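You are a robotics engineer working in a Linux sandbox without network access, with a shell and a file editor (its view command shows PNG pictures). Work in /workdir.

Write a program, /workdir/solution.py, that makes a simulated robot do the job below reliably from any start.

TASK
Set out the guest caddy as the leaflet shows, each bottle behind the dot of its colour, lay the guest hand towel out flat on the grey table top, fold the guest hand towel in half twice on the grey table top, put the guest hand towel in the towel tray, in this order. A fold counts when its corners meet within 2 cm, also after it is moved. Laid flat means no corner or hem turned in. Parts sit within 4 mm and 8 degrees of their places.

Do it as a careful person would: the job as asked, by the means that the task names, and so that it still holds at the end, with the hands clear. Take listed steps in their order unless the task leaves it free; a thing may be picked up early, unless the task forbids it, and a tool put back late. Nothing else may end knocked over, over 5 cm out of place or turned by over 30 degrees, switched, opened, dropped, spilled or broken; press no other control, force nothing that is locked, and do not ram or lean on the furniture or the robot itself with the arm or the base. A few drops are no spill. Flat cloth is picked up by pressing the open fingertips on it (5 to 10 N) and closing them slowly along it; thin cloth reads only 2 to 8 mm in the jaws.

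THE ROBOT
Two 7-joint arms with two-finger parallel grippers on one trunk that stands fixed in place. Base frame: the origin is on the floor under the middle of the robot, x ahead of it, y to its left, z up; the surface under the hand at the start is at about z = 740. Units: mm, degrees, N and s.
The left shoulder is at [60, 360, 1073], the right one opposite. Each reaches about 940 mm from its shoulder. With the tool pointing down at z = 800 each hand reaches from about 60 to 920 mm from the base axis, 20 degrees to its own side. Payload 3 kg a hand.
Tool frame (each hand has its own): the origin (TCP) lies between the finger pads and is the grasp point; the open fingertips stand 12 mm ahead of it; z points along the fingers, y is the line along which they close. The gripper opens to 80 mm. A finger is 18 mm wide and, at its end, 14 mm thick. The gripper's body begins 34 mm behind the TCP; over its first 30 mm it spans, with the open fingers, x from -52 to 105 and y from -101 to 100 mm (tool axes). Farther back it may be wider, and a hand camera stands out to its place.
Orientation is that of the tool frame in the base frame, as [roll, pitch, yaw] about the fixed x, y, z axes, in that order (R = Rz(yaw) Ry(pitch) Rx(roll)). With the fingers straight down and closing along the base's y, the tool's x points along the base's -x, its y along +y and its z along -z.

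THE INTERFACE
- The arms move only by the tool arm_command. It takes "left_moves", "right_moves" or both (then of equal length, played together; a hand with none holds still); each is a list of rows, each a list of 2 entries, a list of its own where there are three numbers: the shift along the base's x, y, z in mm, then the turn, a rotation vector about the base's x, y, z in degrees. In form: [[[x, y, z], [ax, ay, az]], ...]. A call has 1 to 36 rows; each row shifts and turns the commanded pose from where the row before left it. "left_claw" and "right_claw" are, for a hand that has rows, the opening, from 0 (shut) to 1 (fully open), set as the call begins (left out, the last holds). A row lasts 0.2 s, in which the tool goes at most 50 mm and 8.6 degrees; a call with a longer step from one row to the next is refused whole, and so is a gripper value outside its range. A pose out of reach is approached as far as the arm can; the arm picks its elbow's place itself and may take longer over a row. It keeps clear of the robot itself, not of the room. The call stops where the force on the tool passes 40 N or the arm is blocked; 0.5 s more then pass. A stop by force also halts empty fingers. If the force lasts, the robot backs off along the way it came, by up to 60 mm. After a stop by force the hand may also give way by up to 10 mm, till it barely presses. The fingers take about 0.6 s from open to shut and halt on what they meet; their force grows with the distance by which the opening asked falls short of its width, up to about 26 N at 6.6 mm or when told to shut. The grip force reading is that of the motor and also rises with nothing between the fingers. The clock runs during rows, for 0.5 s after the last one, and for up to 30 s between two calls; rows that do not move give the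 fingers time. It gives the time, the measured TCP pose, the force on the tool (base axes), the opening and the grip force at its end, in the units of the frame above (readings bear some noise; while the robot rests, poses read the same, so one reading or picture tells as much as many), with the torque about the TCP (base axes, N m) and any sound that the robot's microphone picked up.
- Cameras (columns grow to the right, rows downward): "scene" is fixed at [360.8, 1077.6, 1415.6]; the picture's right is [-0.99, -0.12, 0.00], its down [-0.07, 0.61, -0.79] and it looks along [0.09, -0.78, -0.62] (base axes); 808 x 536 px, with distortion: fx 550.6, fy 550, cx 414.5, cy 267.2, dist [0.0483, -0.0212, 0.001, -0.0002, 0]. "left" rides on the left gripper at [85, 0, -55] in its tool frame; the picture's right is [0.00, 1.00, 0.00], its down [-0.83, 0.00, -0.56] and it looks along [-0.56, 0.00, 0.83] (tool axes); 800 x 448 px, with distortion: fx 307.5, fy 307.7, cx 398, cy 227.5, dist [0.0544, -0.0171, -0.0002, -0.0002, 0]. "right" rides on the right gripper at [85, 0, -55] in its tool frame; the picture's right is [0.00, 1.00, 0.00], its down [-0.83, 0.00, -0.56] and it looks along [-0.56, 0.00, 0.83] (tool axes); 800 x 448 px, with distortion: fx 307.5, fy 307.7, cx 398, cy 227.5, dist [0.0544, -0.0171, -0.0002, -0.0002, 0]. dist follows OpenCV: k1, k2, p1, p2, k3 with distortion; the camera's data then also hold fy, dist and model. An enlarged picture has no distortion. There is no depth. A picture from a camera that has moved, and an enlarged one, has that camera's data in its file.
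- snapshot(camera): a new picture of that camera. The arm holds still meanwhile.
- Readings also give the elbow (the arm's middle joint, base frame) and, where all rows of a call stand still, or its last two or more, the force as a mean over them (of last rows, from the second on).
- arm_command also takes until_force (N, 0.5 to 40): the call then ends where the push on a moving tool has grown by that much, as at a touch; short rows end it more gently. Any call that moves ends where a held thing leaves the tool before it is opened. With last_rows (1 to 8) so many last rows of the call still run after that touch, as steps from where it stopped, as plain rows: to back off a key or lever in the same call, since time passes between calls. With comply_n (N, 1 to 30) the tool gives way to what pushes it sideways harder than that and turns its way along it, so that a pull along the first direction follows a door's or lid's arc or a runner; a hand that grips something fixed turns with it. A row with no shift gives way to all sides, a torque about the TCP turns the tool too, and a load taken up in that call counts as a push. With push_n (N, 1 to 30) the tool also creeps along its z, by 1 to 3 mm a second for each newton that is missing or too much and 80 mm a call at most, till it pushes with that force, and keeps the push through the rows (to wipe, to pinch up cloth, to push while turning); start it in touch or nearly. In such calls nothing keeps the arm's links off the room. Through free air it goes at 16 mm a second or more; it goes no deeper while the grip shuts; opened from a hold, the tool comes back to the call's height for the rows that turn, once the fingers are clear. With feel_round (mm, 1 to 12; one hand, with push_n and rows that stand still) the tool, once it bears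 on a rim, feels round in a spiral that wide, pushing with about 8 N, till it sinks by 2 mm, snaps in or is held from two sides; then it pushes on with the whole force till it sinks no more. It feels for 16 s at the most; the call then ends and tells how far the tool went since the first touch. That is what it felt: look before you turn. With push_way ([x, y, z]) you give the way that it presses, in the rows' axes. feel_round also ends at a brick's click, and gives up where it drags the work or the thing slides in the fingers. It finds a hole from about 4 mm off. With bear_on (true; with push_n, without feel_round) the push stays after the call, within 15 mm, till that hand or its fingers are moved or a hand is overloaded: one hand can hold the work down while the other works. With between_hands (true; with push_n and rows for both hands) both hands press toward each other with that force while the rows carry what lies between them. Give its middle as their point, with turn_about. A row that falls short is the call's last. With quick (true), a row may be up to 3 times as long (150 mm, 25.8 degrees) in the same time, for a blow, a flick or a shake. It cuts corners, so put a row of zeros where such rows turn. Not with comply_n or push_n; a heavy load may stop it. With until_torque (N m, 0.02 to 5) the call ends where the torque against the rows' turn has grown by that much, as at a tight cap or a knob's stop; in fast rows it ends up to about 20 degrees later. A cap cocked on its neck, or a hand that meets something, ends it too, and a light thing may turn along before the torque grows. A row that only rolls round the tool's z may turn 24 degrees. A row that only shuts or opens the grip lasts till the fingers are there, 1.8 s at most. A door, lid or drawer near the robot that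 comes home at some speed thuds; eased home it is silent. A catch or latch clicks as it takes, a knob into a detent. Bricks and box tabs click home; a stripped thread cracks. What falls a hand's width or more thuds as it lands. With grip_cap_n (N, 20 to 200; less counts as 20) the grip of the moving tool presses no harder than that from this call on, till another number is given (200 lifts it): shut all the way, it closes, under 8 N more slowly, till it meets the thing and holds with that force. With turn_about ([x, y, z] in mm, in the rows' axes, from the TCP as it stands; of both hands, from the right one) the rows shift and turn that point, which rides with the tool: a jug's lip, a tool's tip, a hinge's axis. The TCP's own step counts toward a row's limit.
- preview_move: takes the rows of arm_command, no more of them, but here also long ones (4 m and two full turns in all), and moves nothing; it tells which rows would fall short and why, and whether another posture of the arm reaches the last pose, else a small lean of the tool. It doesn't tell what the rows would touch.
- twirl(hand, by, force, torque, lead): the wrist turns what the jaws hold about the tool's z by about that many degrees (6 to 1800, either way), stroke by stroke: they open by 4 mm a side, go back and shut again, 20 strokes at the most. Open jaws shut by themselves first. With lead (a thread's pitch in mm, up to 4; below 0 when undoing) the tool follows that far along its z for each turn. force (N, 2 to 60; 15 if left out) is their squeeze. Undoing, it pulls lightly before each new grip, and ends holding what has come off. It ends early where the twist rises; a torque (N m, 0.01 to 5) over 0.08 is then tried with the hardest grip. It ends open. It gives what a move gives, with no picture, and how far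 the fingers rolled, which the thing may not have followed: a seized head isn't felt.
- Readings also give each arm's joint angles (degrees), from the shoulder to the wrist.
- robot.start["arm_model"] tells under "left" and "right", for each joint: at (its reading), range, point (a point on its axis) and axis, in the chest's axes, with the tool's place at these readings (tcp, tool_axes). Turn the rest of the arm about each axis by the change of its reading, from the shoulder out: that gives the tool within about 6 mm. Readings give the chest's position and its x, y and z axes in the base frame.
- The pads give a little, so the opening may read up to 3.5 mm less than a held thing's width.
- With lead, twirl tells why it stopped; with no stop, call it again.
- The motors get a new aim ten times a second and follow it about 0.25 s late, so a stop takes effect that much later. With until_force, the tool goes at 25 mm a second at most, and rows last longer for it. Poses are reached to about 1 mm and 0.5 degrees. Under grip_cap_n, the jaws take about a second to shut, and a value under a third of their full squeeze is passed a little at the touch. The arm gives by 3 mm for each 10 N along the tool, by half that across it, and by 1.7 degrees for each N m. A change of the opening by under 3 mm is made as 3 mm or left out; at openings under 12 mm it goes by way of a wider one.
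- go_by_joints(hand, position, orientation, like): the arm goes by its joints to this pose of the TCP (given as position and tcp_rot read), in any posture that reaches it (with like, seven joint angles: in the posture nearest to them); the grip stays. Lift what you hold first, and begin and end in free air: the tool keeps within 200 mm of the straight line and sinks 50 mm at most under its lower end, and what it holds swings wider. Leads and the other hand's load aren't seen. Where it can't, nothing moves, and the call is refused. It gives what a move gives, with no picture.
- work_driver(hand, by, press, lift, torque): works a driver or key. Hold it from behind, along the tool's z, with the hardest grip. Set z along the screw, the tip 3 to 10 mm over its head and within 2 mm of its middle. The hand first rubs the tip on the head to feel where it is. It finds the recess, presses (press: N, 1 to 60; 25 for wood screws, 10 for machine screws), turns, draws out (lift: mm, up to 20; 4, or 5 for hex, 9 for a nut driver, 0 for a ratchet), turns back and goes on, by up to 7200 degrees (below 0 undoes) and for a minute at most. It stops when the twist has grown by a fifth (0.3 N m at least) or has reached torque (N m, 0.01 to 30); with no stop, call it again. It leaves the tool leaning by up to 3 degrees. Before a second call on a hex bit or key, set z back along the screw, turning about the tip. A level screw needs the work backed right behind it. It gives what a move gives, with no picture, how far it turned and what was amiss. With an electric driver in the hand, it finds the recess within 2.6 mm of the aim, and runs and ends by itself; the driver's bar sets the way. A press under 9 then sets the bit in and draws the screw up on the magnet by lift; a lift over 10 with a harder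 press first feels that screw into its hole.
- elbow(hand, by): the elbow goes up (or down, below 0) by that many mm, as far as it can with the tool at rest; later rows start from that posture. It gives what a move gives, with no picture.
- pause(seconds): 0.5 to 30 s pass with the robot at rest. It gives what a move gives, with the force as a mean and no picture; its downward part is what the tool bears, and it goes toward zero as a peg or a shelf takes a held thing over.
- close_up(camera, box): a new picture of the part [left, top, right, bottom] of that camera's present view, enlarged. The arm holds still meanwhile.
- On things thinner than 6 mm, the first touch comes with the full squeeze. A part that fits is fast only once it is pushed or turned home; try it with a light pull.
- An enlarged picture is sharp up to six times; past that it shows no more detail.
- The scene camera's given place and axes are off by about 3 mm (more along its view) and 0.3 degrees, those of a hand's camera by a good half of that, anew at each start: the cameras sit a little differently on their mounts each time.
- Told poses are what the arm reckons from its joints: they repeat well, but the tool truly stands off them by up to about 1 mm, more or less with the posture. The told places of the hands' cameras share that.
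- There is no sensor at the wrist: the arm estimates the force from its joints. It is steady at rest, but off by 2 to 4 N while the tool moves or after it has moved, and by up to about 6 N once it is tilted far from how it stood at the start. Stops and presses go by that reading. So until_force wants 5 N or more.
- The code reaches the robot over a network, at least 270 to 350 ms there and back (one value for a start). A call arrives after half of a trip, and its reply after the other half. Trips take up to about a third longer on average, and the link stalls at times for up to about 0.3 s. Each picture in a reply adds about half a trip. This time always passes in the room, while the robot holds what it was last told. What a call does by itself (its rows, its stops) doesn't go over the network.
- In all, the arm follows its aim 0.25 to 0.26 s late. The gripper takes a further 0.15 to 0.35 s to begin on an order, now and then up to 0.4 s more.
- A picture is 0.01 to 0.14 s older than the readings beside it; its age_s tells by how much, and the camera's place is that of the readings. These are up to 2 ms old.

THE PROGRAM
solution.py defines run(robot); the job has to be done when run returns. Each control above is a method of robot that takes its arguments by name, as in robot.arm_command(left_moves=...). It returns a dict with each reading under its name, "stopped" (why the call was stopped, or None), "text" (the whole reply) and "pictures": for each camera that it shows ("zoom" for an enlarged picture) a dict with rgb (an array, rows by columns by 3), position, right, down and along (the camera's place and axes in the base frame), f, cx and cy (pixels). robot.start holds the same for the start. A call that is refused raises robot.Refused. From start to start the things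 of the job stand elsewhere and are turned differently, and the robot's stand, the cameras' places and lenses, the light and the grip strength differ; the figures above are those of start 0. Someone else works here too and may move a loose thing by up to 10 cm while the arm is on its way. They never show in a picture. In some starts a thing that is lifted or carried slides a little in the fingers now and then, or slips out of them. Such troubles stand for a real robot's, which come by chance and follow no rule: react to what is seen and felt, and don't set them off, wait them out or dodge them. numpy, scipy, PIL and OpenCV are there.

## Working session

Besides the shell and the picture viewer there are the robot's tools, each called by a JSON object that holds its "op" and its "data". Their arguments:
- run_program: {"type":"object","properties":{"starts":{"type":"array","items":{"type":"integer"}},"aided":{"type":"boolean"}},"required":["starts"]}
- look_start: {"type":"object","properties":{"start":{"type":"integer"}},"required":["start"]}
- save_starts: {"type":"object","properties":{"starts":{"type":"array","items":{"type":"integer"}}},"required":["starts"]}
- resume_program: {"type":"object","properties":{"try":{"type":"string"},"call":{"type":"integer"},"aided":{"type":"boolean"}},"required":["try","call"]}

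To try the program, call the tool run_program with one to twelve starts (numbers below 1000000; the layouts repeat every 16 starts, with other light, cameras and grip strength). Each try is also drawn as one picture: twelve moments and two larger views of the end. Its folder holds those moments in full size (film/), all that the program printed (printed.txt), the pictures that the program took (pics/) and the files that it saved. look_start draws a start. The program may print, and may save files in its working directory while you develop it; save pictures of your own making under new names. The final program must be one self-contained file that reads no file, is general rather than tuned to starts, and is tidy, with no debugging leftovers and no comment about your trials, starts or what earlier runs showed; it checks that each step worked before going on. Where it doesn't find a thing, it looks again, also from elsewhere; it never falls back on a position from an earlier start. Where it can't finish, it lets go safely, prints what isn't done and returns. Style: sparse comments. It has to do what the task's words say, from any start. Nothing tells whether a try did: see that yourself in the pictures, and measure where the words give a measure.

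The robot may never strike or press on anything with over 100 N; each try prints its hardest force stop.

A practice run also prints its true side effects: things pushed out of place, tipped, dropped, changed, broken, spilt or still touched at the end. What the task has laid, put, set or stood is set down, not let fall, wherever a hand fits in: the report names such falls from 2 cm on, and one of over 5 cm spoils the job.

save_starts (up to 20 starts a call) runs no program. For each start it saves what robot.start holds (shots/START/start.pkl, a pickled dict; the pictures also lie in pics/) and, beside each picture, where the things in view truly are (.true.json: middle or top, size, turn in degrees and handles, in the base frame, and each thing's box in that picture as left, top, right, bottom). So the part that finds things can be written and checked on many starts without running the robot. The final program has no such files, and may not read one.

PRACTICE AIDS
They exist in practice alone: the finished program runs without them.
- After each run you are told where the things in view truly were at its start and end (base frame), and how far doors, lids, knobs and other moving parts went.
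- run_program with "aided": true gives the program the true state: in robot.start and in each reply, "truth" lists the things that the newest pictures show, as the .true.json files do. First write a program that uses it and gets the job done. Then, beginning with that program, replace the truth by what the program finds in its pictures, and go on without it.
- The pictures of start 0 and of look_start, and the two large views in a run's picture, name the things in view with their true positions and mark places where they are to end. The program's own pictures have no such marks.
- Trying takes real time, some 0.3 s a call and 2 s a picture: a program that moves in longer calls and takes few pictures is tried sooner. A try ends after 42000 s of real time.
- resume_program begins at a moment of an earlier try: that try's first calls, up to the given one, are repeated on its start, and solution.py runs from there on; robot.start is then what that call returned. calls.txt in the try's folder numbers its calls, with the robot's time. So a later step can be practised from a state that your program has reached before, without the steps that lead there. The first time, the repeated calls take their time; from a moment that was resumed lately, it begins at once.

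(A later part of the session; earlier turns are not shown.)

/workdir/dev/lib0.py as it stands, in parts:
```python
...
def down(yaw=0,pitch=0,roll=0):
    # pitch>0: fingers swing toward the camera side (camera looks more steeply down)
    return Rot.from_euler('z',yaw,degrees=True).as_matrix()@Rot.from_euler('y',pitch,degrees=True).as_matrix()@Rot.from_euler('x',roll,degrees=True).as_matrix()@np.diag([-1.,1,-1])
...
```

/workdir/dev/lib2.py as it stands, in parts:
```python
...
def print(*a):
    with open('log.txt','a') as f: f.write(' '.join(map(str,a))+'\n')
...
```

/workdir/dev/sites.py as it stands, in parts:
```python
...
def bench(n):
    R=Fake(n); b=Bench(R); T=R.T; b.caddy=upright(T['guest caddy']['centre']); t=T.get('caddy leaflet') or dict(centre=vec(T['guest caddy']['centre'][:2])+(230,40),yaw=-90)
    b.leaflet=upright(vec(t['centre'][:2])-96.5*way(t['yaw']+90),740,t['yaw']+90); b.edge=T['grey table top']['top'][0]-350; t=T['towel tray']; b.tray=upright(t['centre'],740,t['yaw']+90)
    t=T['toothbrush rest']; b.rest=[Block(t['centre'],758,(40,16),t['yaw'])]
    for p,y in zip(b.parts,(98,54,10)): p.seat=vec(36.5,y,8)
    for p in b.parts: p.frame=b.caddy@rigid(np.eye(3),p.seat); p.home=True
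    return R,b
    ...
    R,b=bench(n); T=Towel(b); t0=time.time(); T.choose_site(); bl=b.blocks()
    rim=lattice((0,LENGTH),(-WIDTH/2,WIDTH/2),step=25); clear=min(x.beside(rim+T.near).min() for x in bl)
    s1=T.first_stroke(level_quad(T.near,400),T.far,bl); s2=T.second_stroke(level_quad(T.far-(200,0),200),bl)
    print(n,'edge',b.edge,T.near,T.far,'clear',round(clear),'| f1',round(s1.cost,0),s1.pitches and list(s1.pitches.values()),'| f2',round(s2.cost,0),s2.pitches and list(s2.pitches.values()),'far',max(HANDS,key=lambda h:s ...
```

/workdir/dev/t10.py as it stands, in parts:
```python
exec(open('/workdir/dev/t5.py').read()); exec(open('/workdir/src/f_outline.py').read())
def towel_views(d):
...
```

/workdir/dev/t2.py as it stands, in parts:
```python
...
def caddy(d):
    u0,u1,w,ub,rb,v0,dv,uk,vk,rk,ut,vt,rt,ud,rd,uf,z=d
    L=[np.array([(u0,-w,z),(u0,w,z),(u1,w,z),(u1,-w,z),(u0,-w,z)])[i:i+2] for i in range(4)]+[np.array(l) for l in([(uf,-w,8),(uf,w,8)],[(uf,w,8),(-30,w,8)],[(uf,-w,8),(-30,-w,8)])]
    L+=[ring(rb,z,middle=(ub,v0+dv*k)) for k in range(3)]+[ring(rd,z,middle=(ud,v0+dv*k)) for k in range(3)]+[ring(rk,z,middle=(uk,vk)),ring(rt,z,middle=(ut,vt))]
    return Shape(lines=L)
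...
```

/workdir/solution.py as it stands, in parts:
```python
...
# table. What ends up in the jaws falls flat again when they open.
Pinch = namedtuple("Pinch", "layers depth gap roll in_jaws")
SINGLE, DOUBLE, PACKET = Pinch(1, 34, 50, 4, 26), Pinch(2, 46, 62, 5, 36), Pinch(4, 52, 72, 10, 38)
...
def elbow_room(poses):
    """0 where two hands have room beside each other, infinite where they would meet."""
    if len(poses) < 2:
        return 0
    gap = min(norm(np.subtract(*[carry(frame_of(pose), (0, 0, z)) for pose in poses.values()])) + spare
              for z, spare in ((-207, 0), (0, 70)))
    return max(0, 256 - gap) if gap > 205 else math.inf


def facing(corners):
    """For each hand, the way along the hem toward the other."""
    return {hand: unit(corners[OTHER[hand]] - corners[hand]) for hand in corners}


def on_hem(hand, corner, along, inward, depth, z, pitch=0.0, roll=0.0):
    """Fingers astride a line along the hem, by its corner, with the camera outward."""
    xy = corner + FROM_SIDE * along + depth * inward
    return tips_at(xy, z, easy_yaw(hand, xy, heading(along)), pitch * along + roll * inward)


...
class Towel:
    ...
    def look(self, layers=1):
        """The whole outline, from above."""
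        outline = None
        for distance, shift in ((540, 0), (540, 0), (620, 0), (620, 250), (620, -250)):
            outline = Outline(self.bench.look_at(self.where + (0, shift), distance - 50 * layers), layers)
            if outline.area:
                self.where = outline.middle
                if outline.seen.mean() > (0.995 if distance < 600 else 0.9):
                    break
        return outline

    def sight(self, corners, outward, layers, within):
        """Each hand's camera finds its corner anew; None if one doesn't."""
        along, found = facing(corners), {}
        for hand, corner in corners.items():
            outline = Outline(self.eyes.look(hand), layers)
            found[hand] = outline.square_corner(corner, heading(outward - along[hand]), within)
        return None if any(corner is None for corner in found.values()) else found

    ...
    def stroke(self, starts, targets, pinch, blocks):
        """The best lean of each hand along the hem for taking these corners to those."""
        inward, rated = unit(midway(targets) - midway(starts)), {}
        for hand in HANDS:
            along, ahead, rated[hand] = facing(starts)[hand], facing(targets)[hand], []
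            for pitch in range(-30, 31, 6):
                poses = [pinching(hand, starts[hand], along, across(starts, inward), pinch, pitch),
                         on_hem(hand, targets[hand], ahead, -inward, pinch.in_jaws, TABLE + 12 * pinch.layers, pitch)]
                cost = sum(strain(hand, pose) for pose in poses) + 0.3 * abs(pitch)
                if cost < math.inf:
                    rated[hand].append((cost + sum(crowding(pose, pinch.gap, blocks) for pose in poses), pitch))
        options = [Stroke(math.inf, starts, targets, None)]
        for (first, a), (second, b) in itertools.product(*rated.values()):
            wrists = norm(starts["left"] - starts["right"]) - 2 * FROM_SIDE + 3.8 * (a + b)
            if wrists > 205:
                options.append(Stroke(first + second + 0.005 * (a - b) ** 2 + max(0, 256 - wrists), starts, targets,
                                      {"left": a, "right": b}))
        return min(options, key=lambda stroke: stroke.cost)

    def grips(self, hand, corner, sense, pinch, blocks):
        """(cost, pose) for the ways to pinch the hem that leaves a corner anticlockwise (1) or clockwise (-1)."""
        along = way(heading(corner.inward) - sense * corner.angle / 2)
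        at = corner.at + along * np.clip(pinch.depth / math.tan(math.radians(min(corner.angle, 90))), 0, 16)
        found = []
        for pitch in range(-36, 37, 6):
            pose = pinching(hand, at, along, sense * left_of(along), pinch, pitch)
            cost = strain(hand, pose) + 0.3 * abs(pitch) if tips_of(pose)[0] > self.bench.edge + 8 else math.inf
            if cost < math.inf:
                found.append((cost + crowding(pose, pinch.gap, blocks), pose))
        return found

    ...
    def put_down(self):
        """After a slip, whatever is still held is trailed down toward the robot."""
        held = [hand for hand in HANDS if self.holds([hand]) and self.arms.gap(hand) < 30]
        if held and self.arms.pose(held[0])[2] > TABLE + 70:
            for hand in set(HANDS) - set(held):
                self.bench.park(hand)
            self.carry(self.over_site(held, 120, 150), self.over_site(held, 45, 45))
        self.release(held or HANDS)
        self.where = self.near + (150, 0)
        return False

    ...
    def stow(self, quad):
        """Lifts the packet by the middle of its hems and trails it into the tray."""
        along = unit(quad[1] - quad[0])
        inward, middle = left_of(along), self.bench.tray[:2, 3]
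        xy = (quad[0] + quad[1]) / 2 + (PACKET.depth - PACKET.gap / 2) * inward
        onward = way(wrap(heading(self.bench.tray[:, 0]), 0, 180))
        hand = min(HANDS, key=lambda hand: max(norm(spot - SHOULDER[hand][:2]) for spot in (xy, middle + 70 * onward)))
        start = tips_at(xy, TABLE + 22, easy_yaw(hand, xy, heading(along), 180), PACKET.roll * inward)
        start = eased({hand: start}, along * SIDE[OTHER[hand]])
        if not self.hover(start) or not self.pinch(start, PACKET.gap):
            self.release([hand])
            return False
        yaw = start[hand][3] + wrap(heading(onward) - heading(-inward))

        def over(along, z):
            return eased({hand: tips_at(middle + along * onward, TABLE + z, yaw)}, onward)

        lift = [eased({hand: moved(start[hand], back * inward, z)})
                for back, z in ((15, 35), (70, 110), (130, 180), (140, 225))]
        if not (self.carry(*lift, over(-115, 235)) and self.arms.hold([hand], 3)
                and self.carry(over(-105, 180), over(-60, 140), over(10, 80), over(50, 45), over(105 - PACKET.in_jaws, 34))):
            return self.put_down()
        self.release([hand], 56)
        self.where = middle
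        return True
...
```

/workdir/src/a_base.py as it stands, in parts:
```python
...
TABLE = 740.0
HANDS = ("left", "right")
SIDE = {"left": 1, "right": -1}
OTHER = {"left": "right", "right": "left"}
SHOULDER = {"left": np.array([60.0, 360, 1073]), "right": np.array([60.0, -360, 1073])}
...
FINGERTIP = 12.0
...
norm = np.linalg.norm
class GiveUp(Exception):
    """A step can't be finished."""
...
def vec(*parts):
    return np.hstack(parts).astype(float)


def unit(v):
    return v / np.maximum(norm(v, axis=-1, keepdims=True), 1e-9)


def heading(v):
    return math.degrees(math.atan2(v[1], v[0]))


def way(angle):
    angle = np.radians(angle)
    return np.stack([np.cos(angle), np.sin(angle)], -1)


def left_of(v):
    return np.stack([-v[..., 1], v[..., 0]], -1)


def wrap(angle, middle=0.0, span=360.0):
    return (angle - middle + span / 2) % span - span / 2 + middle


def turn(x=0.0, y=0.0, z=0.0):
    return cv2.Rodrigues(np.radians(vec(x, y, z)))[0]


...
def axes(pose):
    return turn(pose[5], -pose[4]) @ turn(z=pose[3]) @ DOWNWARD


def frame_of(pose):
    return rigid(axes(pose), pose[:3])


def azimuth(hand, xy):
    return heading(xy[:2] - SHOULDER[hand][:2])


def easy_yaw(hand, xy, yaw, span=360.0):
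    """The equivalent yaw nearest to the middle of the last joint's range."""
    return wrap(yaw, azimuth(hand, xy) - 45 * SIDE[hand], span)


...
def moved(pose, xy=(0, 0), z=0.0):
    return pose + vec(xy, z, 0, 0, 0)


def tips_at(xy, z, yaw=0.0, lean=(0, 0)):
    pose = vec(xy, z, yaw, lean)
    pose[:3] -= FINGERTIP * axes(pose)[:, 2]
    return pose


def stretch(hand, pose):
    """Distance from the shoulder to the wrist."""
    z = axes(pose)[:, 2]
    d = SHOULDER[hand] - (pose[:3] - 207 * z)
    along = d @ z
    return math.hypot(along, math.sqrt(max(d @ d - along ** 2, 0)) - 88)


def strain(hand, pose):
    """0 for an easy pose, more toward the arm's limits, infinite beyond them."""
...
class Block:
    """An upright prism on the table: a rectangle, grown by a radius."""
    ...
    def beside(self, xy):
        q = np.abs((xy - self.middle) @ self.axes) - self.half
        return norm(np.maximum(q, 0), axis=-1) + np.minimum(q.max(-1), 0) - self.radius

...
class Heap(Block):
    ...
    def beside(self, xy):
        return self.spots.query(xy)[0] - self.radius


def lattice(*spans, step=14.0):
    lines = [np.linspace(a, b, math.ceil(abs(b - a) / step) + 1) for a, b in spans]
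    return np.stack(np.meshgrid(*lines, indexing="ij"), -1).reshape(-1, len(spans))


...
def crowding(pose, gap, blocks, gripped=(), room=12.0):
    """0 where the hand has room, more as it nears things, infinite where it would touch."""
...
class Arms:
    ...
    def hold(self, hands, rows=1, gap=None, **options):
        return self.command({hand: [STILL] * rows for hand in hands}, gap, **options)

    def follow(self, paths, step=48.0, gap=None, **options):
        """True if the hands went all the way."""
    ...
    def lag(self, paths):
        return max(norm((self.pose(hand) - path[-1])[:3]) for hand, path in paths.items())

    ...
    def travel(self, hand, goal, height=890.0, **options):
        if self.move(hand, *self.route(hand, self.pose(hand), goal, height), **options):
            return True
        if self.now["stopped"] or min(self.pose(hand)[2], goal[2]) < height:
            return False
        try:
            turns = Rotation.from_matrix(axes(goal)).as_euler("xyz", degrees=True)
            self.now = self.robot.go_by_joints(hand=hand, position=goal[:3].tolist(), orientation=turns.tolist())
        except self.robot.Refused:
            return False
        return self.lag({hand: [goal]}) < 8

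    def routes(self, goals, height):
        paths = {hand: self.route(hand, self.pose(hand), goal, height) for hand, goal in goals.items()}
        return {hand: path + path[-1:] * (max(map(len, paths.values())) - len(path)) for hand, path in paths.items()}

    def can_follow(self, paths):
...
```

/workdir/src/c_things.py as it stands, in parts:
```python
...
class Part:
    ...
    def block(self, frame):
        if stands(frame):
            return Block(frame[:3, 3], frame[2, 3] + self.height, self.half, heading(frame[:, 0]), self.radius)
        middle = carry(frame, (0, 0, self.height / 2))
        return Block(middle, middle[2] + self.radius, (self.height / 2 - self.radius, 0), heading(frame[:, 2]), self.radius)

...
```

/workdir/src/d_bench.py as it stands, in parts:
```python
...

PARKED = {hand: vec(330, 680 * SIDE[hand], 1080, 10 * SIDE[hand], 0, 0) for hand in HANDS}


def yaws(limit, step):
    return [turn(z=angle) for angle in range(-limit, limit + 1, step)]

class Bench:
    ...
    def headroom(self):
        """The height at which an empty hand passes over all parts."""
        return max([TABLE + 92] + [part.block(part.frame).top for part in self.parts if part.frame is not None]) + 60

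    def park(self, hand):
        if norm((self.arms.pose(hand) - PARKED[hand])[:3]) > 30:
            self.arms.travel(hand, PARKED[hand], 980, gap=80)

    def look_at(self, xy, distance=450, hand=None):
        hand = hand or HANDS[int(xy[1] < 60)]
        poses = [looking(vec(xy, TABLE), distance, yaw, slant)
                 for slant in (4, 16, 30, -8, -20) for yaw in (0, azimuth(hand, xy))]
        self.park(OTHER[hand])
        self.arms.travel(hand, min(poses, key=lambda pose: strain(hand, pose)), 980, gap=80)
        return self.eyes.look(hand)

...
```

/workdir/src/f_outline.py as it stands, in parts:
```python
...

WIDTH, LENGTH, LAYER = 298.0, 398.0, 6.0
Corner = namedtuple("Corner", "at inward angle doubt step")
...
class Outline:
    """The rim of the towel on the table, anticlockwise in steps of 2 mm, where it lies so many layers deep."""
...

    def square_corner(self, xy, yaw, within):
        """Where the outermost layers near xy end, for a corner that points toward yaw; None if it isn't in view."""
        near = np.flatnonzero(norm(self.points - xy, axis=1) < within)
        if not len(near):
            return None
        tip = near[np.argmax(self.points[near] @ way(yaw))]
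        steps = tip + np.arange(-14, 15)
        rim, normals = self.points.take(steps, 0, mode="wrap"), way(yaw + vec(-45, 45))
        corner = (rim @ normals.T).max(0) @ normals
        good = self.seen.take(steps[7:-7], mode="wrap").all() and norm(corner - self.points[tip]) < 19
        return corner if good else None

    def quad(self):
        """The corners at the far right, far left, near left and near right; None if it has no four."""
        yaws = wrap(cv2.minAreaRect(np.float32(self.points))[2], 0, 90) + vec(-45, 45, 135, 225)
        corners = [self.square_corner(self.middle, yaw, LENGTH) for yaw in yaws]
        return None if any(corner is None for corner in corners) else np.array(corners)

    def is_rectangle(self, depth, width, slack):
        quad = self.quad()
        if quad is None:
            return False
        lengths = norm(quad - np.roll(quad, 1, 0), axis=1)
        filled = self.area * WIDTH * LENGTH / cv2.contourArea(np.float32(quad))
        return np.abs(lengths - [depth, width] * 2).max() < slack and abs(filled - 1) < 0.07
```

View /workdir/dev/a.png

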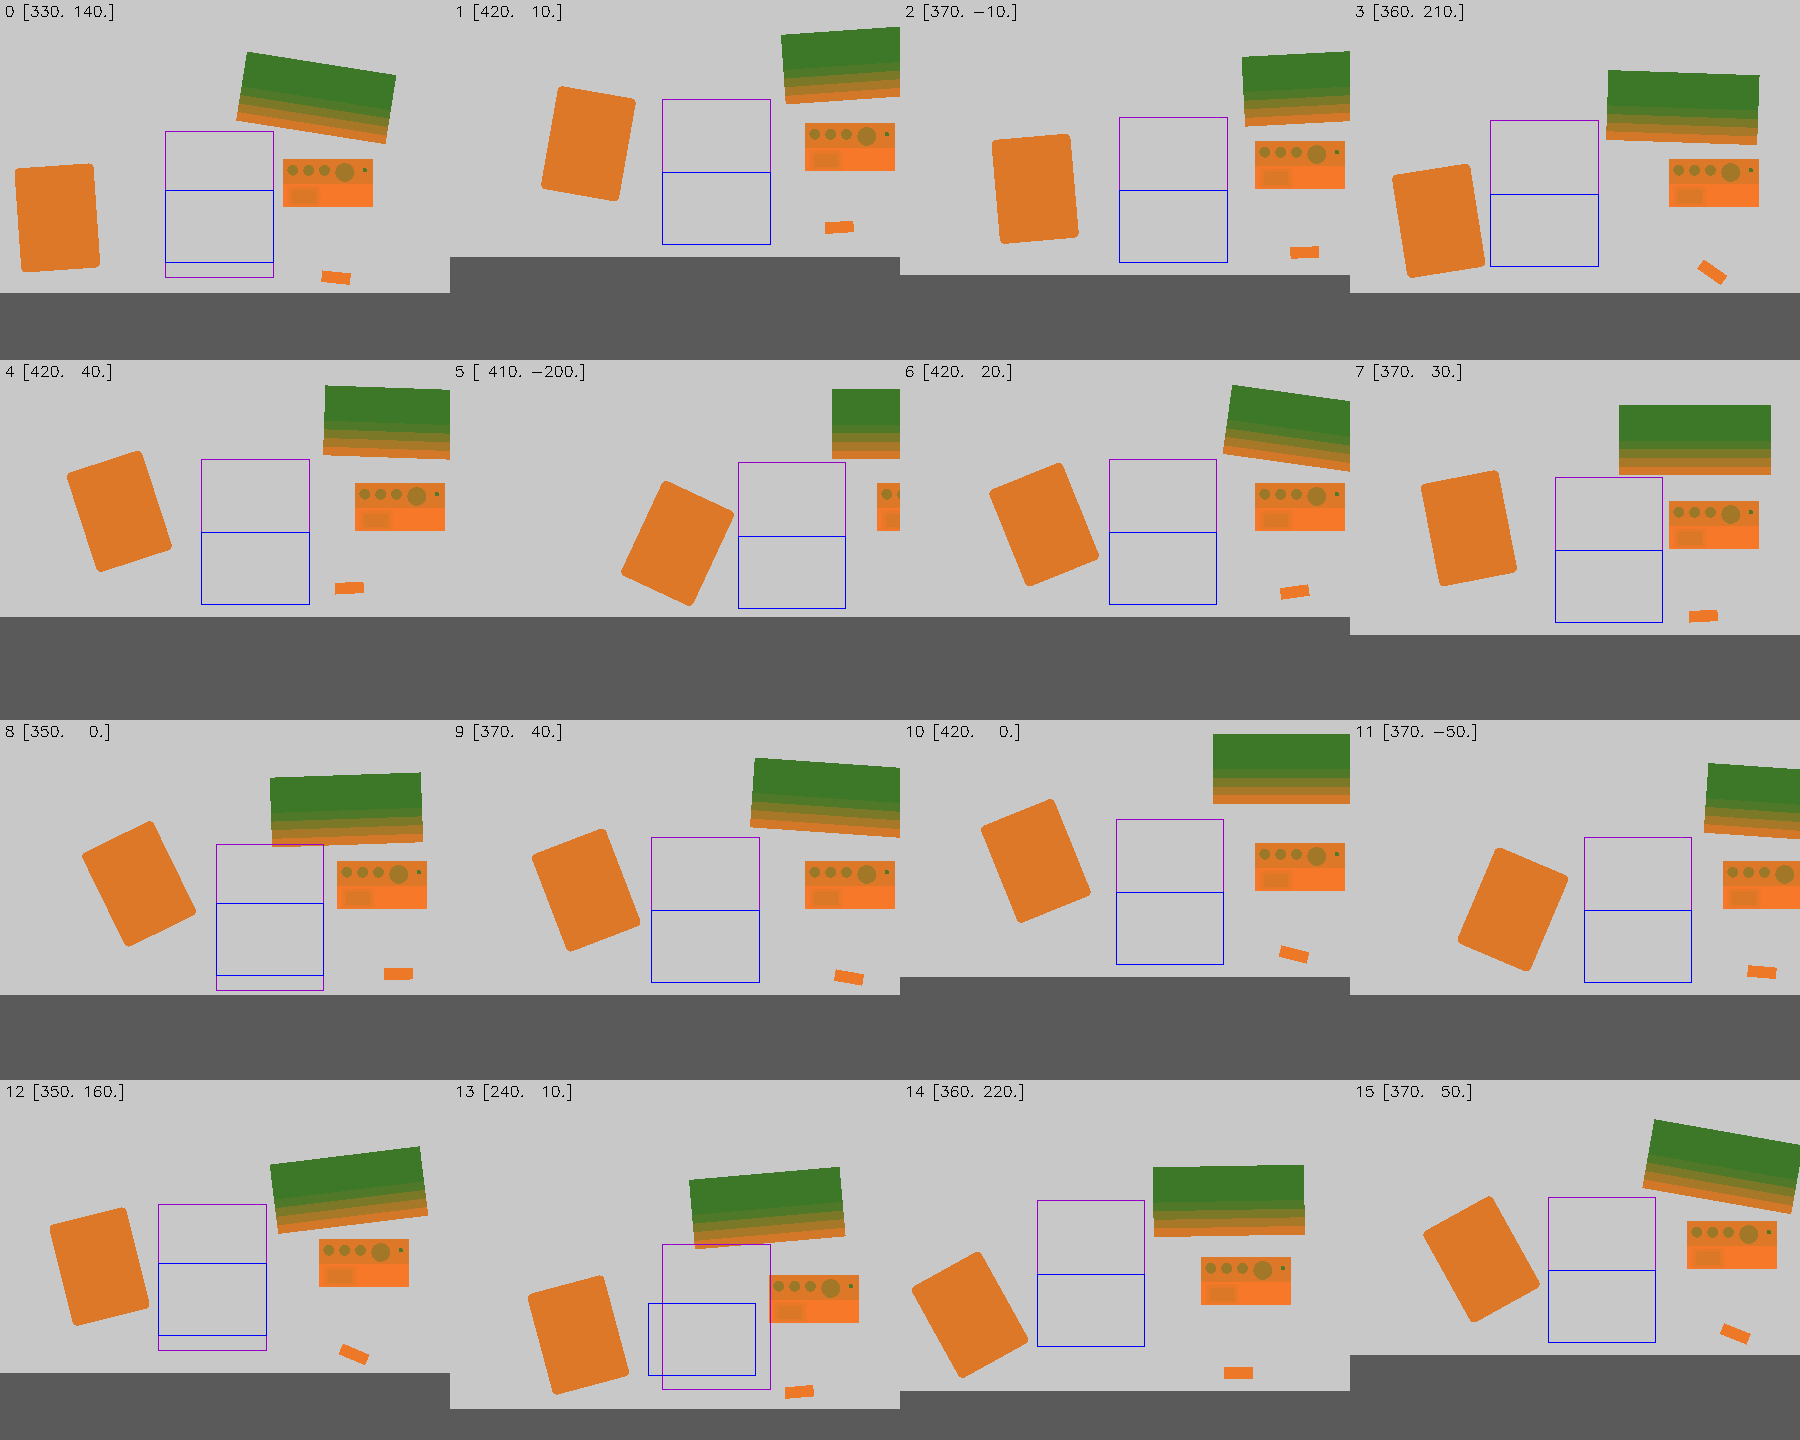

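```bash
cd /workdir; cp -r src src_020; python - <<'E'
import re
p='src/f_outline.py'; s=open(p).read()
s=s.replace("WIDTH, LENGTH, LAYER = 298.0, 398.0, 6.0","WIDTH, LENGTH, LAYER = 297.0, 411.0, 6.0")
s=s.replace('''        quad = self.quad()
        if quad is None:
            return False
''','''        quad = self.quad()
        if quad is None:
            return False
''')
s=s.replace('''    def square_corner(self''','''    def inside(self, xy):
        return cv2.pointPolygonTest(np.float32(self.points), tuple(xy), True)

    def square_corner(self''')
open(p,'w').write(s)
p='src/d_bench.py'; s=open(p).read()
s=s.replace('''for hand in HANDS}


def yaws''','''for hand in HANDS}
UPRIGHT_ARM = [-50, -10, 0, 135, 0, 55, -40]


def yaws''')
s=s.replace('''            self.arms.travel(hand, PARKED[hand], 980, gap=80)
''','''            if self.arms.travel(hand, PARKED[hand], 980, gap=80) and abs(self.arms.now[hand + "_joint angles"][2]) > 18:
                self.arms.by_joints(hand, PARKED[hand], like=UPRIGHT_ARM)
''')
open(p,'w').write(s)
p='src/a_base.py'; s=open(p).read()
s=s.replace('''        if self.now["stopped"] or min(self.pose(hand)[2], goal[2]) < height:
            return False
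        try:
            turns = Rotation.from_matrix(axes(goal)).as_euler("xyz", degrees=True)
            self.now = self.robot.go_by_joints(hand=hand, position=goal[:3].tolist(), orientation=turns.tolist())
''','''        return not self.now["stopped"] and min(self.pose(hand)[2], goal[2]) >= height and self.by_joints(hand, goal)

    def by_joints(self, hand, goal, **options):
        turns = Rotation.from_matrix(axes(goal)).as_euler("xyz", degrees=True)
        try:
            self.now = self.robot.go_by_joints(hand=hand, position=goal[:3].tolist(), orientation=turns.tolist(), **options)
''')
open(p,'w').write(s)
E
cat > src/g_towel.py <<'E'


# ---------------------------------------------------------------- holding cloth

# The inner finger presses on the cloth so deep from its edge and draws it to the outer one, which stands on the
# table. What ends up in the jaws falls flat again when they open.
Pinch = namedtuple("Pinch", "layers depth gap roll in_jaws")
SINGLE, DOUBLE, PACKET = Pinch(1, 34, 50, 4, 28), Pinch(2, 46, 62, 5, 44), Pinch(4, 52, 72, 10, 38)
FROM_SIDE = 14.0
AHEAD = vec(1, 0)


def together(*steps):
    return {hand: [step[hand] for step in steps] for hand in steps[0]}


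def raised(poses, z):
    return {hand: moved(pose, z=z) for hand, pose in poses.items()}


def tips_of(pose):
    return carry(frame_of(pose), (0, 0, FINGERTIP))


def elbow_room(poses):
    """0 where two hands have room beside each other, infinite where they would meet."""
    if len(poses) < 2:
        return 0
    wrists, tips = (np.subtract(*[carry(frame_of(pose), (0, 0, z)) for pose in poses.values()]) for z in (-207, 0))
    behind = abs(tips[0]) / norm(tips)
    gap = min(norm(wrists) - 30 * behind, norm(tips) + 85)
    return max(0, 256 - gap) if gap > 205 else math.inf


def eased(poses, line=None):
    """The same fingertips, with the hands leaning as far as their reach needs: along the line, if one is given."""
    choices = []
    for hand, pose in poses.items():
        tips, best = tips_of(pose), []
        sideways = left_of(way(pose[3]))
        for toward in (sideways, way(azimuth(hand, tips))) if line is None else (line,):
            options = [(angle, tips_at(tips[:2], tips[2], pose[3], pose[4:] + angle * toward)) for angle in range(-68, 69, 4)]
            best.append(min(((min(strain(hand, p), 100 + abs(stretch(hand, p) - 450)) + 0.35 * abs(angle), p)
                             for angle, p in options), key=cost_of))
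        choices.append(best)
    options = [(sum(cost for cost, _ in choice), dict(zip(poses, (pose for _, pose in choice))))
               for choice in itertools.product(*choices)]
    return min(options, key=lambda option: option[0] + min(elbow_room(option[1]), 200))[1]


def cost_of(option):
    return option[0]


def deeper(pinch, misses):
    more = 4 * min(misses, 2)
    return pinch._replace(depth=pinch.depth + more, gap=pinch.gap + more, in_jaws=pinch.in_jaws + 0.7 * more)


def facing(corners):
    """For each hand, the way along the hem toward the other."""
    return {hand: unit(corners[OTHER[hand]] - corners[hand]) for hand in corners}


def across(corners, toward):
    normal = left_of(facing(corners)["left"])
    return normal * np.sign(normal @ toward)


def midway(corners):
    return np.mean(list(corners.values()), 0)


def on_hem(hand, corner, along, inward, depth, z, pitch=0.0, roll=0.0):
    """Fingers astride a line along the hem, by its corner, with the camera outward."""
    xy = corner + FROM_SIDE * along + depth * inward
    return tips_at(xy, z, easy_yaw(hand, xy, heading(along)), pitch * along + roll * inward)


def pinching(hand, corner, along, inward, pinch, pitch):
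    z = TABLE + 6 + 4 * pinch.layers + 0.15 * abs(pitch)
    return on_hem(hand, corner, along, inward, pinch.depth - pinch.gap / 2, z, pitch, pinch.roll)


def abreast(hands, half, middle, z, onward=AHEAD):
    """Poses that hold a hem so high, square to the way onward."""
    return eased({hand: tips_at(middle + half * SIDE[hand] * left_of(onward), TABLE + z, heading(onward) - 90 * SIDE[hand])
                  for hand in hands})


def swing(start, goal):
    """Steps from one hold to another in which the hands turn round their middle, and rise early."""
    ends = [{hand: tips_of(pose) for hand, pose in poses.items()} for poses in (start, goal)]
    steps = []
    for share in (0.25, 0.5, 0.75):
        step, middle = {}, np.average([midway(end) for end in ends], 0, (1 - share, share))
        for hand in start:
            first, last = (end[hand][:2] - midway(end)[:2] for end in ends)
            angle = heading(last) + (1 - share) * wrap(heading(first) - heading(last))
            xy = middle[:2] + np.interp(share, (0, 1), (norm(first), norm(last))) * way(angle)
            z = np.interp(math.sqrt(share), (0, 1), [end[hand][2] for end in ends])
            step[hand] = tips_at(xy, z, np.interp(share, (0, 1), (start[hand][3], goal[hand][3])))
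        steps.append(eased(step))
    return steps + [goal]


def trailing(hands, half, origin, onward, length):
    """Steps from where the towel hangs free to where its held hem lies at the origin, and the rest onward from it."""
    path = [(length + 44, length + 14)] * 5 + [(length + 4, length - 16), (0.815 * length, 0.85 * length),
                                                (0.45 * length, 0.44 * length), (60, 48), (SINGLE.in_jaws, 10)]
    return [abreast(hands, half, origin + far * onward, z, onward) for far, z in path]


def level_quad(near, depth):
    return near + np.array([(depth, -0.5), (depth, 0.5), (0, 0.5), (0, -0.5)]) * (1, WIDTH)


# ---------------------------------------------------------------- the towel

Stroke = namedtuple("Stroke", "cost starts targets pitches picks drops")
SHAPES = ((LENGTH, WIDTH, 16), (207, WIDTH, 24), (207, 153, 24))
# In the second fold the upper layer takes the shorter way round, so the first one sets it aside by half the gain.
SET_ASIDE = 8.0


class Towel:
    def __init__(self, bench):
        self.bench, self.arms, self.eyes = bench, bench.arms, bench.eyes
        self.where = bench.caddy[:2, 3] + (-70, 380)
        self.near = self.far = self.sideways = None
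        self.misses = self.slides = 0
        self.released = []

    # ---- seeing

    def look(self, layers=1):
        """The whole outline, from above."""
        best = None
        for distance, shift in ((540, 0), (540, 0), (620, 0), (620, 250), (620, -250)):
            outline = Outline(self.bench.look_at(self.where + (0, shift), distance - 50 * layers), layers)
            if outline.area:
                best, self.where = outline, outline.middle
                if outline.seen.mean() > (0.995 if distance < 600 else 0.9):
                    break
        if best is None:
            raise GiveUp("the towel isn't found")
        return best

    def sight(self, corners, outward, layers, within):
        """Each hand's camera finds its corner anew; None if one doesn't."""
        along, found = facing(corners), {}
        for hand, corner in corners.items():
            outline = Outline(self.eyes.look(hand), layers)
            found[hand] = outline.square_corner(corner, heading(outward - along[hand]), within)
        return None if any(corner is None for corner in found.values()) else found

    # ---- planning

    def stroke(self, starts, targets, pinch, blocks):
        """The best lean of each hand along the hem for taking these corners to those."""
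        onward, rated = unit(midway(targets) - midway(starts)), {}
        for hand in HANDS:
            along, ahead, rated[hand] = facing(starts)[hand], facing(targets)[hand], []
            for pitch in range(-30, 31, 6):
                poses = [pinching(hand, starts[hand], along, across(starts, onward), pinch, pitch),
                         on_hem(hand, targets[hand], ahead, -onward, pinch.in_jaws, TABLE + 6 + 12 * pinch.layers, pitch)]
                cost = sum(strain(hand, pose) for pose in poses) + 0.3 * abs(pitch) + 0.4 * max(0, 24 * along[0] - pitch) * (along[0] > 0.7)
                if cost < math.inf:
                    rated[hand].append((cost + sum(crowding(pose, pinch.gap, blocks) for pose in poses), pitch, *poses))
        options = [Stroke(math.inf, starts, targets, None, None, None)]
        for pair in itertools.product(*rated.values()):
            costs, pitches, picks, drops = (dict(zip(HANDS, values)) for values in zip(*pair))
            options.append(Stroke(sum(costs.values()) + elbow_room(picks), starts, targets, pitches, picks, drops))
        return min(options, key=cost_of)

    def first_strokes(self, quad, far, blocks):
        targets = {hand: far + (0, WIDTH / 2 * SIDE[hand]) for hand in HANDS}
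        return [self.stroke({"left": quad[2], "right": quad[3]}, targets, SINGLE, blocks)]

    def second_strokes(self, quad, sideways, blocks):
        order = (0, 1) if sideways > 0 else (1, 0)
        return sorted((self.stroke(*({far: quad[a], OTHER[far]: quad[3 - a]} for a in order), DOUBLE, blocks)
                       for far in HANDS), key=cost_of)

    def choose_site(self):
        """Where the near hem is to lie when the towel is spread, where the far one when it is folded,
        and toward which side the second fold goes."""
        blocks, edge, rated = self.bench.blocks(), self.bench.edge, []
        area = lattice((0, LENGTH), (-WIDTH / 2, WIDTH / 2), step=12)
        area = area[np.abs((area - (LENGTH / 2, 0)) / (LENGTH, WIDTH)).max(1) > 0.49]
        for near in lattice((edge + 12, edge + 132), self.bench.caddy[1, 3] + (270, 550), step=8):
            clear = min(block.beside(area + near).min() for block in blocks)
            folded = min(norm(near + (9, 135 * SIDE[hand]) - SHOULDER[hand][:2]) for hand in HANDS)
            far = max(norm(near + (LENGTH, 135 * SIDE[hand]) - SHOULDER[hand][:2]) for hand in HANDS)
            rated.append((max(0, 40 - clear) ** 2 / 12 + max(0, edge + 34 - near[0]) ** 2 / 8
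                          + max(0, 325 - folded) ** 2 / 25 + max(0, far - 790) ** 2 / 400, near))
        for _, self.near in sorted(rated, key=cost_of)[:40]:
            if self.first_strokes(level_quad(self.near, LENGTH), self.near + (280, 0), blocks)[0].cost < math.inf:
                break
        rated = []
        for shift, sideways in itertools.product(lattice((200, 320), (-40, 40), step=40), (1, -1)):
            far = self.near + shift
            first = self.first_strokes(level_quad(self.near, LENGTH), far, blocks)[0]
            second = self.second_strokes(level_quad(far - (207, 0), 207), sideways, blocks)[0]
            rated.append((first.cost + second.cost + 0.3 * abs(shift[1]) + 0.03 * abs(far[0] - 600) - 4 * sideways, far, sideways))
        _, self.far, self.sideways = min(rated, key=cost_of)

    def grips(self, hand, corner, sense, pinch, blocks):
        """(cost, pose) for the ways to pinch the hem that leaves a corner anticlockwise (1) or clockwise (-1)."""
        along = way(heading(corner.inward) - sense * corner.angle / 2)
        at = corner.at + along * np.clip(pinch.depth / math.tan(math.radians(min(corner.angle, 90))), 0, 16)
        found = []
        for pitch in range(-36, 37, 6):
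            pose = pinching(hand, at, along, sense * left_of(along), pinch, pitch)
            cost = strain(hand, pose) + 0.3 * abs(pitch) if tips_of(pose)[0] > self.bench.edge + 8 else math.inf
            if cost < math.inf:
                found.append((cost + crowding(pose, pinch.gap, blocks), pose))
        return [option for option in found if option[0] < math.inf]

    def hem_grips(self, first, second, pinch):
        """Poses of both hands for pinching the ends of a hem, the best first."""
        blocks, found = self.bench.blocks(), []
        for hand in HANDS:
            turning = abs(wrap(heading((first.at - second.at) * SIDE[hand]) - 90))
            options = [(a + b + elbow_room({hand: p, OTHER[hand]: q}) + turning / 4, {hand: p, OTHER[hand]: q})
                       for (a, p), (b, q) in itertools.product(self.grips(hand, first, 1, pinch, blocks),
                                                               self.grips(OTHER[hand], second, -1, pinch, blocks))]
            found += sorted(options, key=cost_of)[:1] * int(turning < 135)
        return [poses for cost, poses in sorted(found, key=cost_of) if cost < 170]

    def plain_grip(self, outline, wanted):
        """A pose for pinching a pleat out of the cloth, well inside the outline and near the wanted spot."""
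        blocks, rated = self.bench.blocks(), []
        spots = lattice(*zip(outline.points.min(0), outline.points.max(0)), step=15)
        spots = sorted(spots, key=lambda spot: norm(spot - wanted) - 4 * min(outline.inside(spot), 40))
        tray = Block(self.bench.tray[:3, 3], TABLE + 35, (131, 96), heading(self.bench.tray[:, 0]))
        for rank, spot in enumerate(spots[:60]):
            in_tray = tray.beside(spot) < -40
            for hand, yaw in itertools.product(HANDS, (0, 45, 90, 135)):
                pose = tips_at(spot, TABLE + 6 + 32 * in_tray, easy_yaw(hand, spot, yaw, 180))
                pose = eased({hand: pose}, way(yaw))[hand]
                cost = strain(hand, pose) + 0.3 * norm(pose[4:]) + rank if spot[0] > self.bench.edge + 45 else math.inf
                if cost < math.inf:
                    rated.append((cost + crowding(pose, 60, blocks), {hand: pose}))
            if rated and min(rated, key=cost_of)[0] < rank + 15:
                break
        return next((poses for cost, poses in sorted(rated, key=cost_of)[:6] if cost < math.inf and self.hover(poses)), None)

    # ---- handling

    def hover(self, poses, *later):
        """Brings the hands over these poses, if they can go on from there through the later ones."""
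        for aside in (set(HANDS) - set(poses), HANDS):
            for hand in aside:
                self.bench.park(hand)
            paths = self.arms.routes(eased(raised(poses, 95)), self.bench.headroom())
            if self.arms.can_follow({hand: paths[hand] + [step[hand] for step in (poses, *later)] for hand in poses}):
                return self.arms.follow(paths, gap=80)
        return False

    def squeeze(self, poses, pinch):
        self.arms.hold(poses, 4, push_n=6)
        self.arms.hold(poses, 6, gap=0, push_n=6, grip_cap_n=20)

    def pinch(self, poses, pinch):
        self.arms.follow(together(eased(raised(poses, 45)), raised(poses, 20), raised(poses, 10), poses, poses), gap=pinch.gap)
        self.squeeze(poses, pinch)
        self.misses = 0 if self.holds(poses) else self.misses + 1
        return not self.misses or self.release(poses, pinch.gap)

    def pleat(self, poses):
        """Feels down onto the cloth and pinches it."""
        self.arms.hold(poses, gap=60)
        self.arms.follow({hand: [np.append(pose[:2], [TABLE + 8, *pose[3:]])] for hand, pose in poses.items()}, 5, until_force=6)
        self.arms.hold(poses, 4, push_n=7)
        self.arms.hold(poses, 6, gap=0, push_n=7, grip_cap_n=20)
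        return self.holds(poses) or self.release(poses)

    def holds(self, hands):
        return all(1.2 < self.arms.gap(hand) < 27 for hand in hands)

    def held(self, hands):
        return {hand: self.arms.pose(hand) for hand in hands}

    def carry(self, *steps, step=25):
        paths = together(*steps)
        self.arms.follow(paths, step)
        return not self.arms.now["stopped"] and self.arms.lag(paths) < 25 and self.holds(paths)

    def release(self, hands, gap=50, wipe=(0, 0)):
        self.arms.hold(hands, 3, gap=max(gap, *(self.arms.gap(hand) + 8 for hand in hands)))
        poses = {hand: moved(pose, wipe) for hand, pose in self.held(hands).items()}
        self.arms.follow(together(poses, raised(poses, 25), eased(raised(poses, 100))), 25)
        return False

    def diagonal(self, hand):
        onward = unit(vec(LENGTH, 200))
        return trailing([hand], 0, self.near + (15, -100), onward, 440)

    def put_down(self):
        """After a slip, whatever is still held is trailed down toward the robot."""
        hands = [hand for hand in HANDS if self.holds([hand])]
        if hands and self.arms.pose(hands[0])[2] > TABLE + 70:
            hand = hands[0]
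            self.bench.park(OTHER[hand])
            self.carry(*[step for step in self.diagonal(hand)[4:] if step[hand][2] < self.arms.pose(hand)[2] + 30])
        self.where = self.near + (180, 0)
        return self.release(hands[:1] or HANDS)

    def draw_taut(self, half):
        """Parts the hands till the hem between them pulls; gives half their distance."""
        self.arms.follow(together(abreast(HANDS, 190, self.near + (150, 0), 280)), 2, until_force=6)
        return max(half, np.subtract(*[tips_of(self.arms.pose(hand)) for hand in HANDS])[1] / 2 - 2)

    def ways_down(self, half):
        """A long hem is laid along one side of the site."""
        if half > 155:
            for side in (1, -1) if self.near[1] > -60 else (-1, 1):
                yield trailing(HANDS, half - 4, self.near + (LENGTH / 2, side * WIDTH / 2), vec(0, -side), WIDTH)
        yield trailing(HANDS, min(half, 150), self.near, AHEAD, LENGTH)

    def lay(self, poses):
        """Lifts the pinched towel till it hangs, and trails it down onto the site."""
        lifted = eased(raised(poses, 50))
        half = np.clip(norm(np.subtract(*map(tips_of, poses.values()))) / 2 - 8, 110, 122)
        if not self.carry(lifted, *swing(lifted, abreast(HANDS, half, self.near + (150, 0), 280)), step=35):
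            return self.put_down()
        for steps in self.ways_down(self.draw_taut(half)):
            up = swing(self.held(HANDS), steps[0])
            if self.arms.can_follow(together(*up, *steps[5:])):
                break
        if not (self.carry(*up, step=35) and self.carry(*steps[1:])):
            return self.put_down()
        self.released = [tips_of(pose)[:2] for pose in steps[-1].values()]
        self.where = self.near + (LENGTH / 2, 0)
        return self.release(HANDS)

    def shake_out(self, outline):
        """Lets the towel hang from one pleat, and trails it down."""
        poses = self.plain_grip(outline, outline.points[np.argmax(outline.points @ (1, self.sideways))])
        if not poses:
            raise GiveUp("the towel is out of reach")
        if self.pleat(poses):
            (hand, pose), = self.held(poses).items()
            lifted, steps = eased({hand: moved(pose, z=250)}), self.diagonal(hand)
            if not (self.carry(lifted, *swing(lifted, steps[0]), step=35) and self.carry(*steps[1:])):
                return self.put_down()
            self.where = self.near + (180, 0)
            self.release(poses)

    def drag(self, outline, spot, shift):
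        """Draws the cloth near the spot over the table."""
        poses = self.plain_grip(outline, spot)
        if poses and self.pleat(poses):
            lifted = raised(self.held(poses), 12)
            self.carry(lifted, eased({hand: moved(pose, shift) for hand, pose in lifted.items()}), step=15)
            self.release(poses, 70)
        return poses is not None

    def draw_in(self, outline, first, second):
        """Draws a hem that can't be pinched toward the open table."""
        inward = left_of(unit(second.at - first.at))
        spot = (first.at + second.at) / 2 + 65 * inward
        shift = np.clip(spot + 120 * inward, self.near + (50, -110), self.near + (LENGTH - 110, 110)) - spot
        return norm(shift) > 40 and self.drag(outline, spot, shift)

    def spread(self, outline):
        """One round toward a flat towel: it is laid by the likeliest hem."""
        def stale(hem):
            return hem[0] + 2 * all(any(norm(end.at - spot) < 50 for spot in self.released) for end in hem[1:])

        pinch, hems = deeper(SINGLE, self.misses), sorted(outline.hems(), key=stale)[:8]
        if any(outline.is_rectangle(*shape) or outline.is_rectangle(*shape[1::-1], shape[2]) for shape in SHAPES[1:]):
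            hems = []
        for hem in hems:
            if stale(hem) > stale(hems[0]) + 0.7 and self.slides < 2:
                self.slides += 1
                if self.draw_in(outline, *hems[0][1:]):
                    return
            for poses in self.hem_grips(*hem[1:], pinch):
                if self.misses < 4 and self.hover(poses):
                    self.slides, self.released = 0, []
                    return self.pinch(poses, pinch) and self.lay(poses)
        self.misses, self.slides, self.released = 0, 0, []
        self.shake_out(outline)

    def take_hem(self, stroke, pinch):
        """Looks at two corners again from above them, and pinches them."""
        inward = across(stroke.starts, midway(stroke.targets) - midway(stroke.starts))
        corners = self.sight(stroke.starts, -inward, pinch.layers, 30)
        if not corners:
            return False
        room = min(corner[0] for corner in corners.values()) - self.bench.edge
        pinch = pinch._replace(gap=min(pinch.gap, pinch.depth + max(room - 6, 5)) if inward[0] > 0.7 else pinch.gap)
        return self.pinch({hand: pinching(hand, corners[hand], facing(corners)[hand], inward, pinch, stroke.pitches[hand])
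                           for hand in HANDS}, pinch)

    wipe = 0.0

    def fold(self, strokes, pinch, length, targets=None, aside=0.0):
        """Carries a hem over onto the opposite one. If that lies at other targets than the stroke's,
        the whole towel is first drawn along."""
        pinch = deeper(pinch, self.misses)
        stroke = next((s for s in strokes if s.cost < math.inf and self.hover(s.picks, s.drops)), None)
        if not stroke or not self.take_hem(stroke, pinch):
            return False
        pulled, targets = targets is not None, stroke.targets
        onward = across(targets, midway(targets) - midway(stroke.starts))
        flap, low = length / 2 - pinch.in_jaws, TABLE + 6 + 12 * pinch.layers

        def over(back, z):
            poses = {hand: on_hem(hand, targets[hand] + (0, aside), facing(targets)[hand], -onward, back, z,
                                  stroke.pitches[hand]) for hand in HANDS}
            return eased(poses, onward) if z > low + 30 else poses

        def arc(along, up):
            return over(length / 2 - along * flap, low + up * flap)

        peel = [{hand: moved(pose, 15 * onward, 40) for hand, pose in self.held(HANDS).items()}]
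        peel += [over(306, TABLE + 195), over(246, TABLE + 234)] if pulled else [arc(-0.55, 0.65)]
        for steps, within in ((peel + [arc(-0.05, 0.92)], 70), (None, 25)):
            if not self.carry(*(steps or (arc(0.4, 0.8), arc(0.64, 0.5), arc(0.82, 0.25)))):
                return self.put_down()
            targets = self.sight(targets, onward, pinch.layers, within) or targets
            onward = across(targets, onward)
        if not self.carry(arc(0.95, 0.06), arc(1, 0), arc(1, 0), step=15):
            return self.put_down()
        self.release(HANDS, wipe=self.wipe * onward)
        self.where = midway(targets) - length / 4 * onward
        return self.corners_meet(targets, onward, pinch.layers * 2)

    def corners_meet(self, targets, onward, layers):
        return True

    def first_fold(self, quad):
        return self.fold(self.first_strokes(quad, self.far, self.bench.blocks()), SINGLE, LENGTH, quad, SET_ASIDE * self.sideways)

    def second_fold(self, quad):
        return self.fold(self.second_strokes(quad, self.sideways, self.bench.blocks()), DOUBLE, WIDTH)

    def packet_grip(self, quad, pinch):
        along = unit(quad[1] - quad[0])
        xy = (quad[0] + quad[1]) / 2 + (pinch.depth - pinch.gap / 2) * left_of(along)
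        hand = min(HANDS, key=lambda hand: max(norm(spot - SHOULDER[hand][:2]) for spot in (xy, self.bench.tray[:2, 3] + (70, 0))))
        return eased({hand: tips_at(xy, TABLE + 22, easy_yaw(hand, xy, heading(along), 180), pinch.roll * left_of(along))}, along)

    def stow(self, quad):
        """Lifts the packet by the middle of its hems and trails it into the tray."""
        start = self.packet_grip(quad, PACKET)
        if not self.hover(start) or not self.pinch(start, PACKET):
            return False
        (hand, pose), = start.items()
        inward, middle = left_of(unit(quad[1] - quad[0])), self.bench.tray[:2, 3]
        onward = way(wrap(heading(self.bench.tray[:, 0]), 0, 180))
        yaw = pose[3] + wrap(heading(onward) - heading(-inward))

        def over(along, z):
            return eased({hand: tips_at(middle + along * onward, TABLE + z, yaw)}, onward)

        lift = [eased({hand: moved(pose, back * inward, z)}) for back, z in ((15, 35), (70, 110), (130, 180), (140, 225))]
        if not (self.carry(*lift, over(-115, 235)) and self.arms.hold([hand], 3)
                and self.carry(over(-105, 180), over(-60, 140), over(10, 80), over(50, 45), over(105 - PACKET.in_jaws, 34))):
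            return self.put_down()
        self.release([hand], 56)
        self.where = middle
        return True
E
sed -i 's/s1=T.first_stroke(level_quad(T.near,400),T.far,bl); s2=T.second_stroke(level_quad(T.far-(200,0),200),bl)/s1=T.first_strokes(level_quad(T.near,411),T.far,bl)[0]; s2=T.second_strokes(level_quad(T.far-(207,0),207),T.sideways,bl)[0]/; s/step=25); clear/step=8); clear/' dev/sites.py; python dev/sites.py
```

```text
0 edge 288.0 [364. 286.] [564. 246.] clear 39 | f1 14.0 [0, 0] | f2 28.0 [0, 30] far left dir 1.0 2.4
1 edge 388.0 [424.  14.] [624.  14.] clear 45 | f1 0.0 [0, 0] | f2 13.0 [30, 0] far right dir 1.0 3.4
2 edge 338.0 [374. -10.] [574. -10.] clear 47 | f1 0.0 [0, 0] | f2 10.0 [30, 0] far right dir 1.0 3.8
3 edge 288.0 [404. 210.] [604. 210.] clear 21 | f1 0.0 [0, 0] | f2 16.0 [0, 30] far left dir 1.0 2.7
4 edge 388.0 [424.  46.] [624.  46.] clear 43 | f1 0.0 [0, 0] | f2 11.0 [0, 30] far left dir 1.0 3.4
5 edge 388.0 [ 400. -202.] [ 600. -202.] clear 14 | f1 0.0 [0, 0] | f2 16.0 [30, 0] far right dir -1.0 2.8
6 edge 388.0 [416.  22.] [616.  22.] clear 23 | f1 0.0 [0, 0] | f2 12.0 [30, 0] far right dir 1.0 3.5
7 edge 338.0 [358.  26.] [558.  26.] clear 12 | f1 0.0 [0, 0] | f2 9.0 [0, 30] far left dir 1.0 3.9
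8 edge 338.0 [350. -32.] [550. -32.] clear -13 | f1 0.0 [0, 0] | f2 10.0 [30, 0] far right dir 1.0 4.0
9 edge 338.0 [366.  46.] [606.  46.] clear 25 | f1 0.0 [0, 0] | f2 10.0 [0, 30] far left dir 1.0 3.8
10 edge 388.0 [424.  -2.] [624.  -2.] clear 34 | f1 0.0 [0, 0] | f2 10.0 [30, 0] far right dir 1.0 3.4
11 edge 338.0 [382. -44.] [582. -44.] clear 38 | f1 0.0 [0, 0] | f2 11.0 [30, 0] far right dir 1.0 3.7
12 edge 288.0 [364. 162.] [604. 162.] clear 22 | f1 13.0 [0, 0] | f2 13.0 [0, 30] far left dir 1.0 3.2
13 edge 188.0 [216.  18.] [456.  58.] clear 4 | f1 80.0 [-12, 0] | f2 11.0 [6, 24] far left dir -1.0 3.2
14 edge 238.0 [370. 220.] [570. 220.] clear 23 | f1 14.0 [0, 0] | f2 16.0 [0, 30] far left dir 1.0 2.7
15 edge 338.0 [366.  56.] [606.  56.] clear 18 | f1 0.0 [0, 0] | f2 10.0 [0, 30] far left dir 1.0 3.8
```

```bash
cd /workdir; cat > /tmp/s.py <<'E'
import sys
exec(open('/workdir/dev/sites.py').read())
area=lattice((-LENGTH/2,LENGTH/2),(-WIDTH/2,WIDTH/2),step=12); area=area[np.abs(area/(LENGTH,WIDTH)).max(1)>.49]
for n in (5,7,8,13):
    R,b=bench(n); bl=b.blocks(); out=[]
    print(n,{k:(v['centre'],v['size'],v['yaw']) for k,v in R.T.items() if k in('caddy leaflet','guest caddy','toothbrush rest')})
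    for th in range(-90,90,10):
        A=area@turn(z=th)[:2,:2].T; C=lattice((b.edge+140,b.edge+330),b.caddy[1,3]+(150,560),step=8)
        P=C[:,None]+A; c=np.min([x.beside(P).min(1) for x in bl]+[P[...,0].min(1)-b.edge],0); out.append(f'{th}:{c.max():.0f}')
    print('  ',' '.join(out))
E
python /tmp/s.py
```

```text
5 {'toothbrush rest': ([440.0, -550.0, 749.0], [80.0, 32.0, 18.0], -90.0), 'guest caddy': ([692.0, -560.0, 757], [250, 134, 34], -90)}
   -90:-7 -80:-11 -70:-20 -60:-22 -50:-27 -40:-24 -30:-2 -20:7 -10:8 0:13 10:0 20:7 30:8 40:-3 50:-15 60:-20 70:-18 80:-13
7 {'toothbrush rest': ([390.0, -230.0, 749.0], [80.0, 32.0, 18.0], -87.0), 'guest caddy': ([642.0, -260.0, 757.0], [250.0, 134.0, 34.0], -90.0), 'caddy leaflet': ([878.0, -207.0, 873.0], [420.0, 193.0, 265.0], -90.0)}
   -90:4 -80:7 -70:-5 -60:-18 -50:-28 -40:-24 -30:-9 -20:7 -10:12 0:14 10:14 20:11 30:7 40:-2 50:-15 60:-20 70:-17 80:-7
8 {'guest caddy': ([642.0, -310.0, 757.0], [250.0, 134.0, 34.0], -90.0), 'toothbrush rest': ([396.0, -355.0, 749.0], [80.0, 32.0, 18.0], -89.0), 'caddy leaflet': ([851.0, -211.0, 873.0], [420.0, 193.0, 265.0], -88.0)}
   -90:-10 -80:-11 -70:-17 -60:-28 -50:-33 -40:-25 -30:-18 -20:-12 -10:-9 0:-2 10:-24 20:-17 30:-14 40:-17 50:-23 60:-21 70:-22 80:-17
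13 {'guest caddy': ([492.0, -260.0, 757.0], [250.0, 134.0, 34.0], -90.0), 'caddy leaflet': ([745.0, -130.0, 873.0], [420.0, 193.0, 265.0], -85.0), 'toothbrush rest': ([235.0, -219.0, 749.0], [80.0, 32.0, 18.0], -85.0)}
   -90:-7 -80:-1 -70:-6 -60:-20 -50:-32 -40:-40 -30:-28 -20:-11 -10:1 0:14 10:-1 20:-14 30:-15 40:-13 50:-17 60:-24 70:-23 80:-17
```

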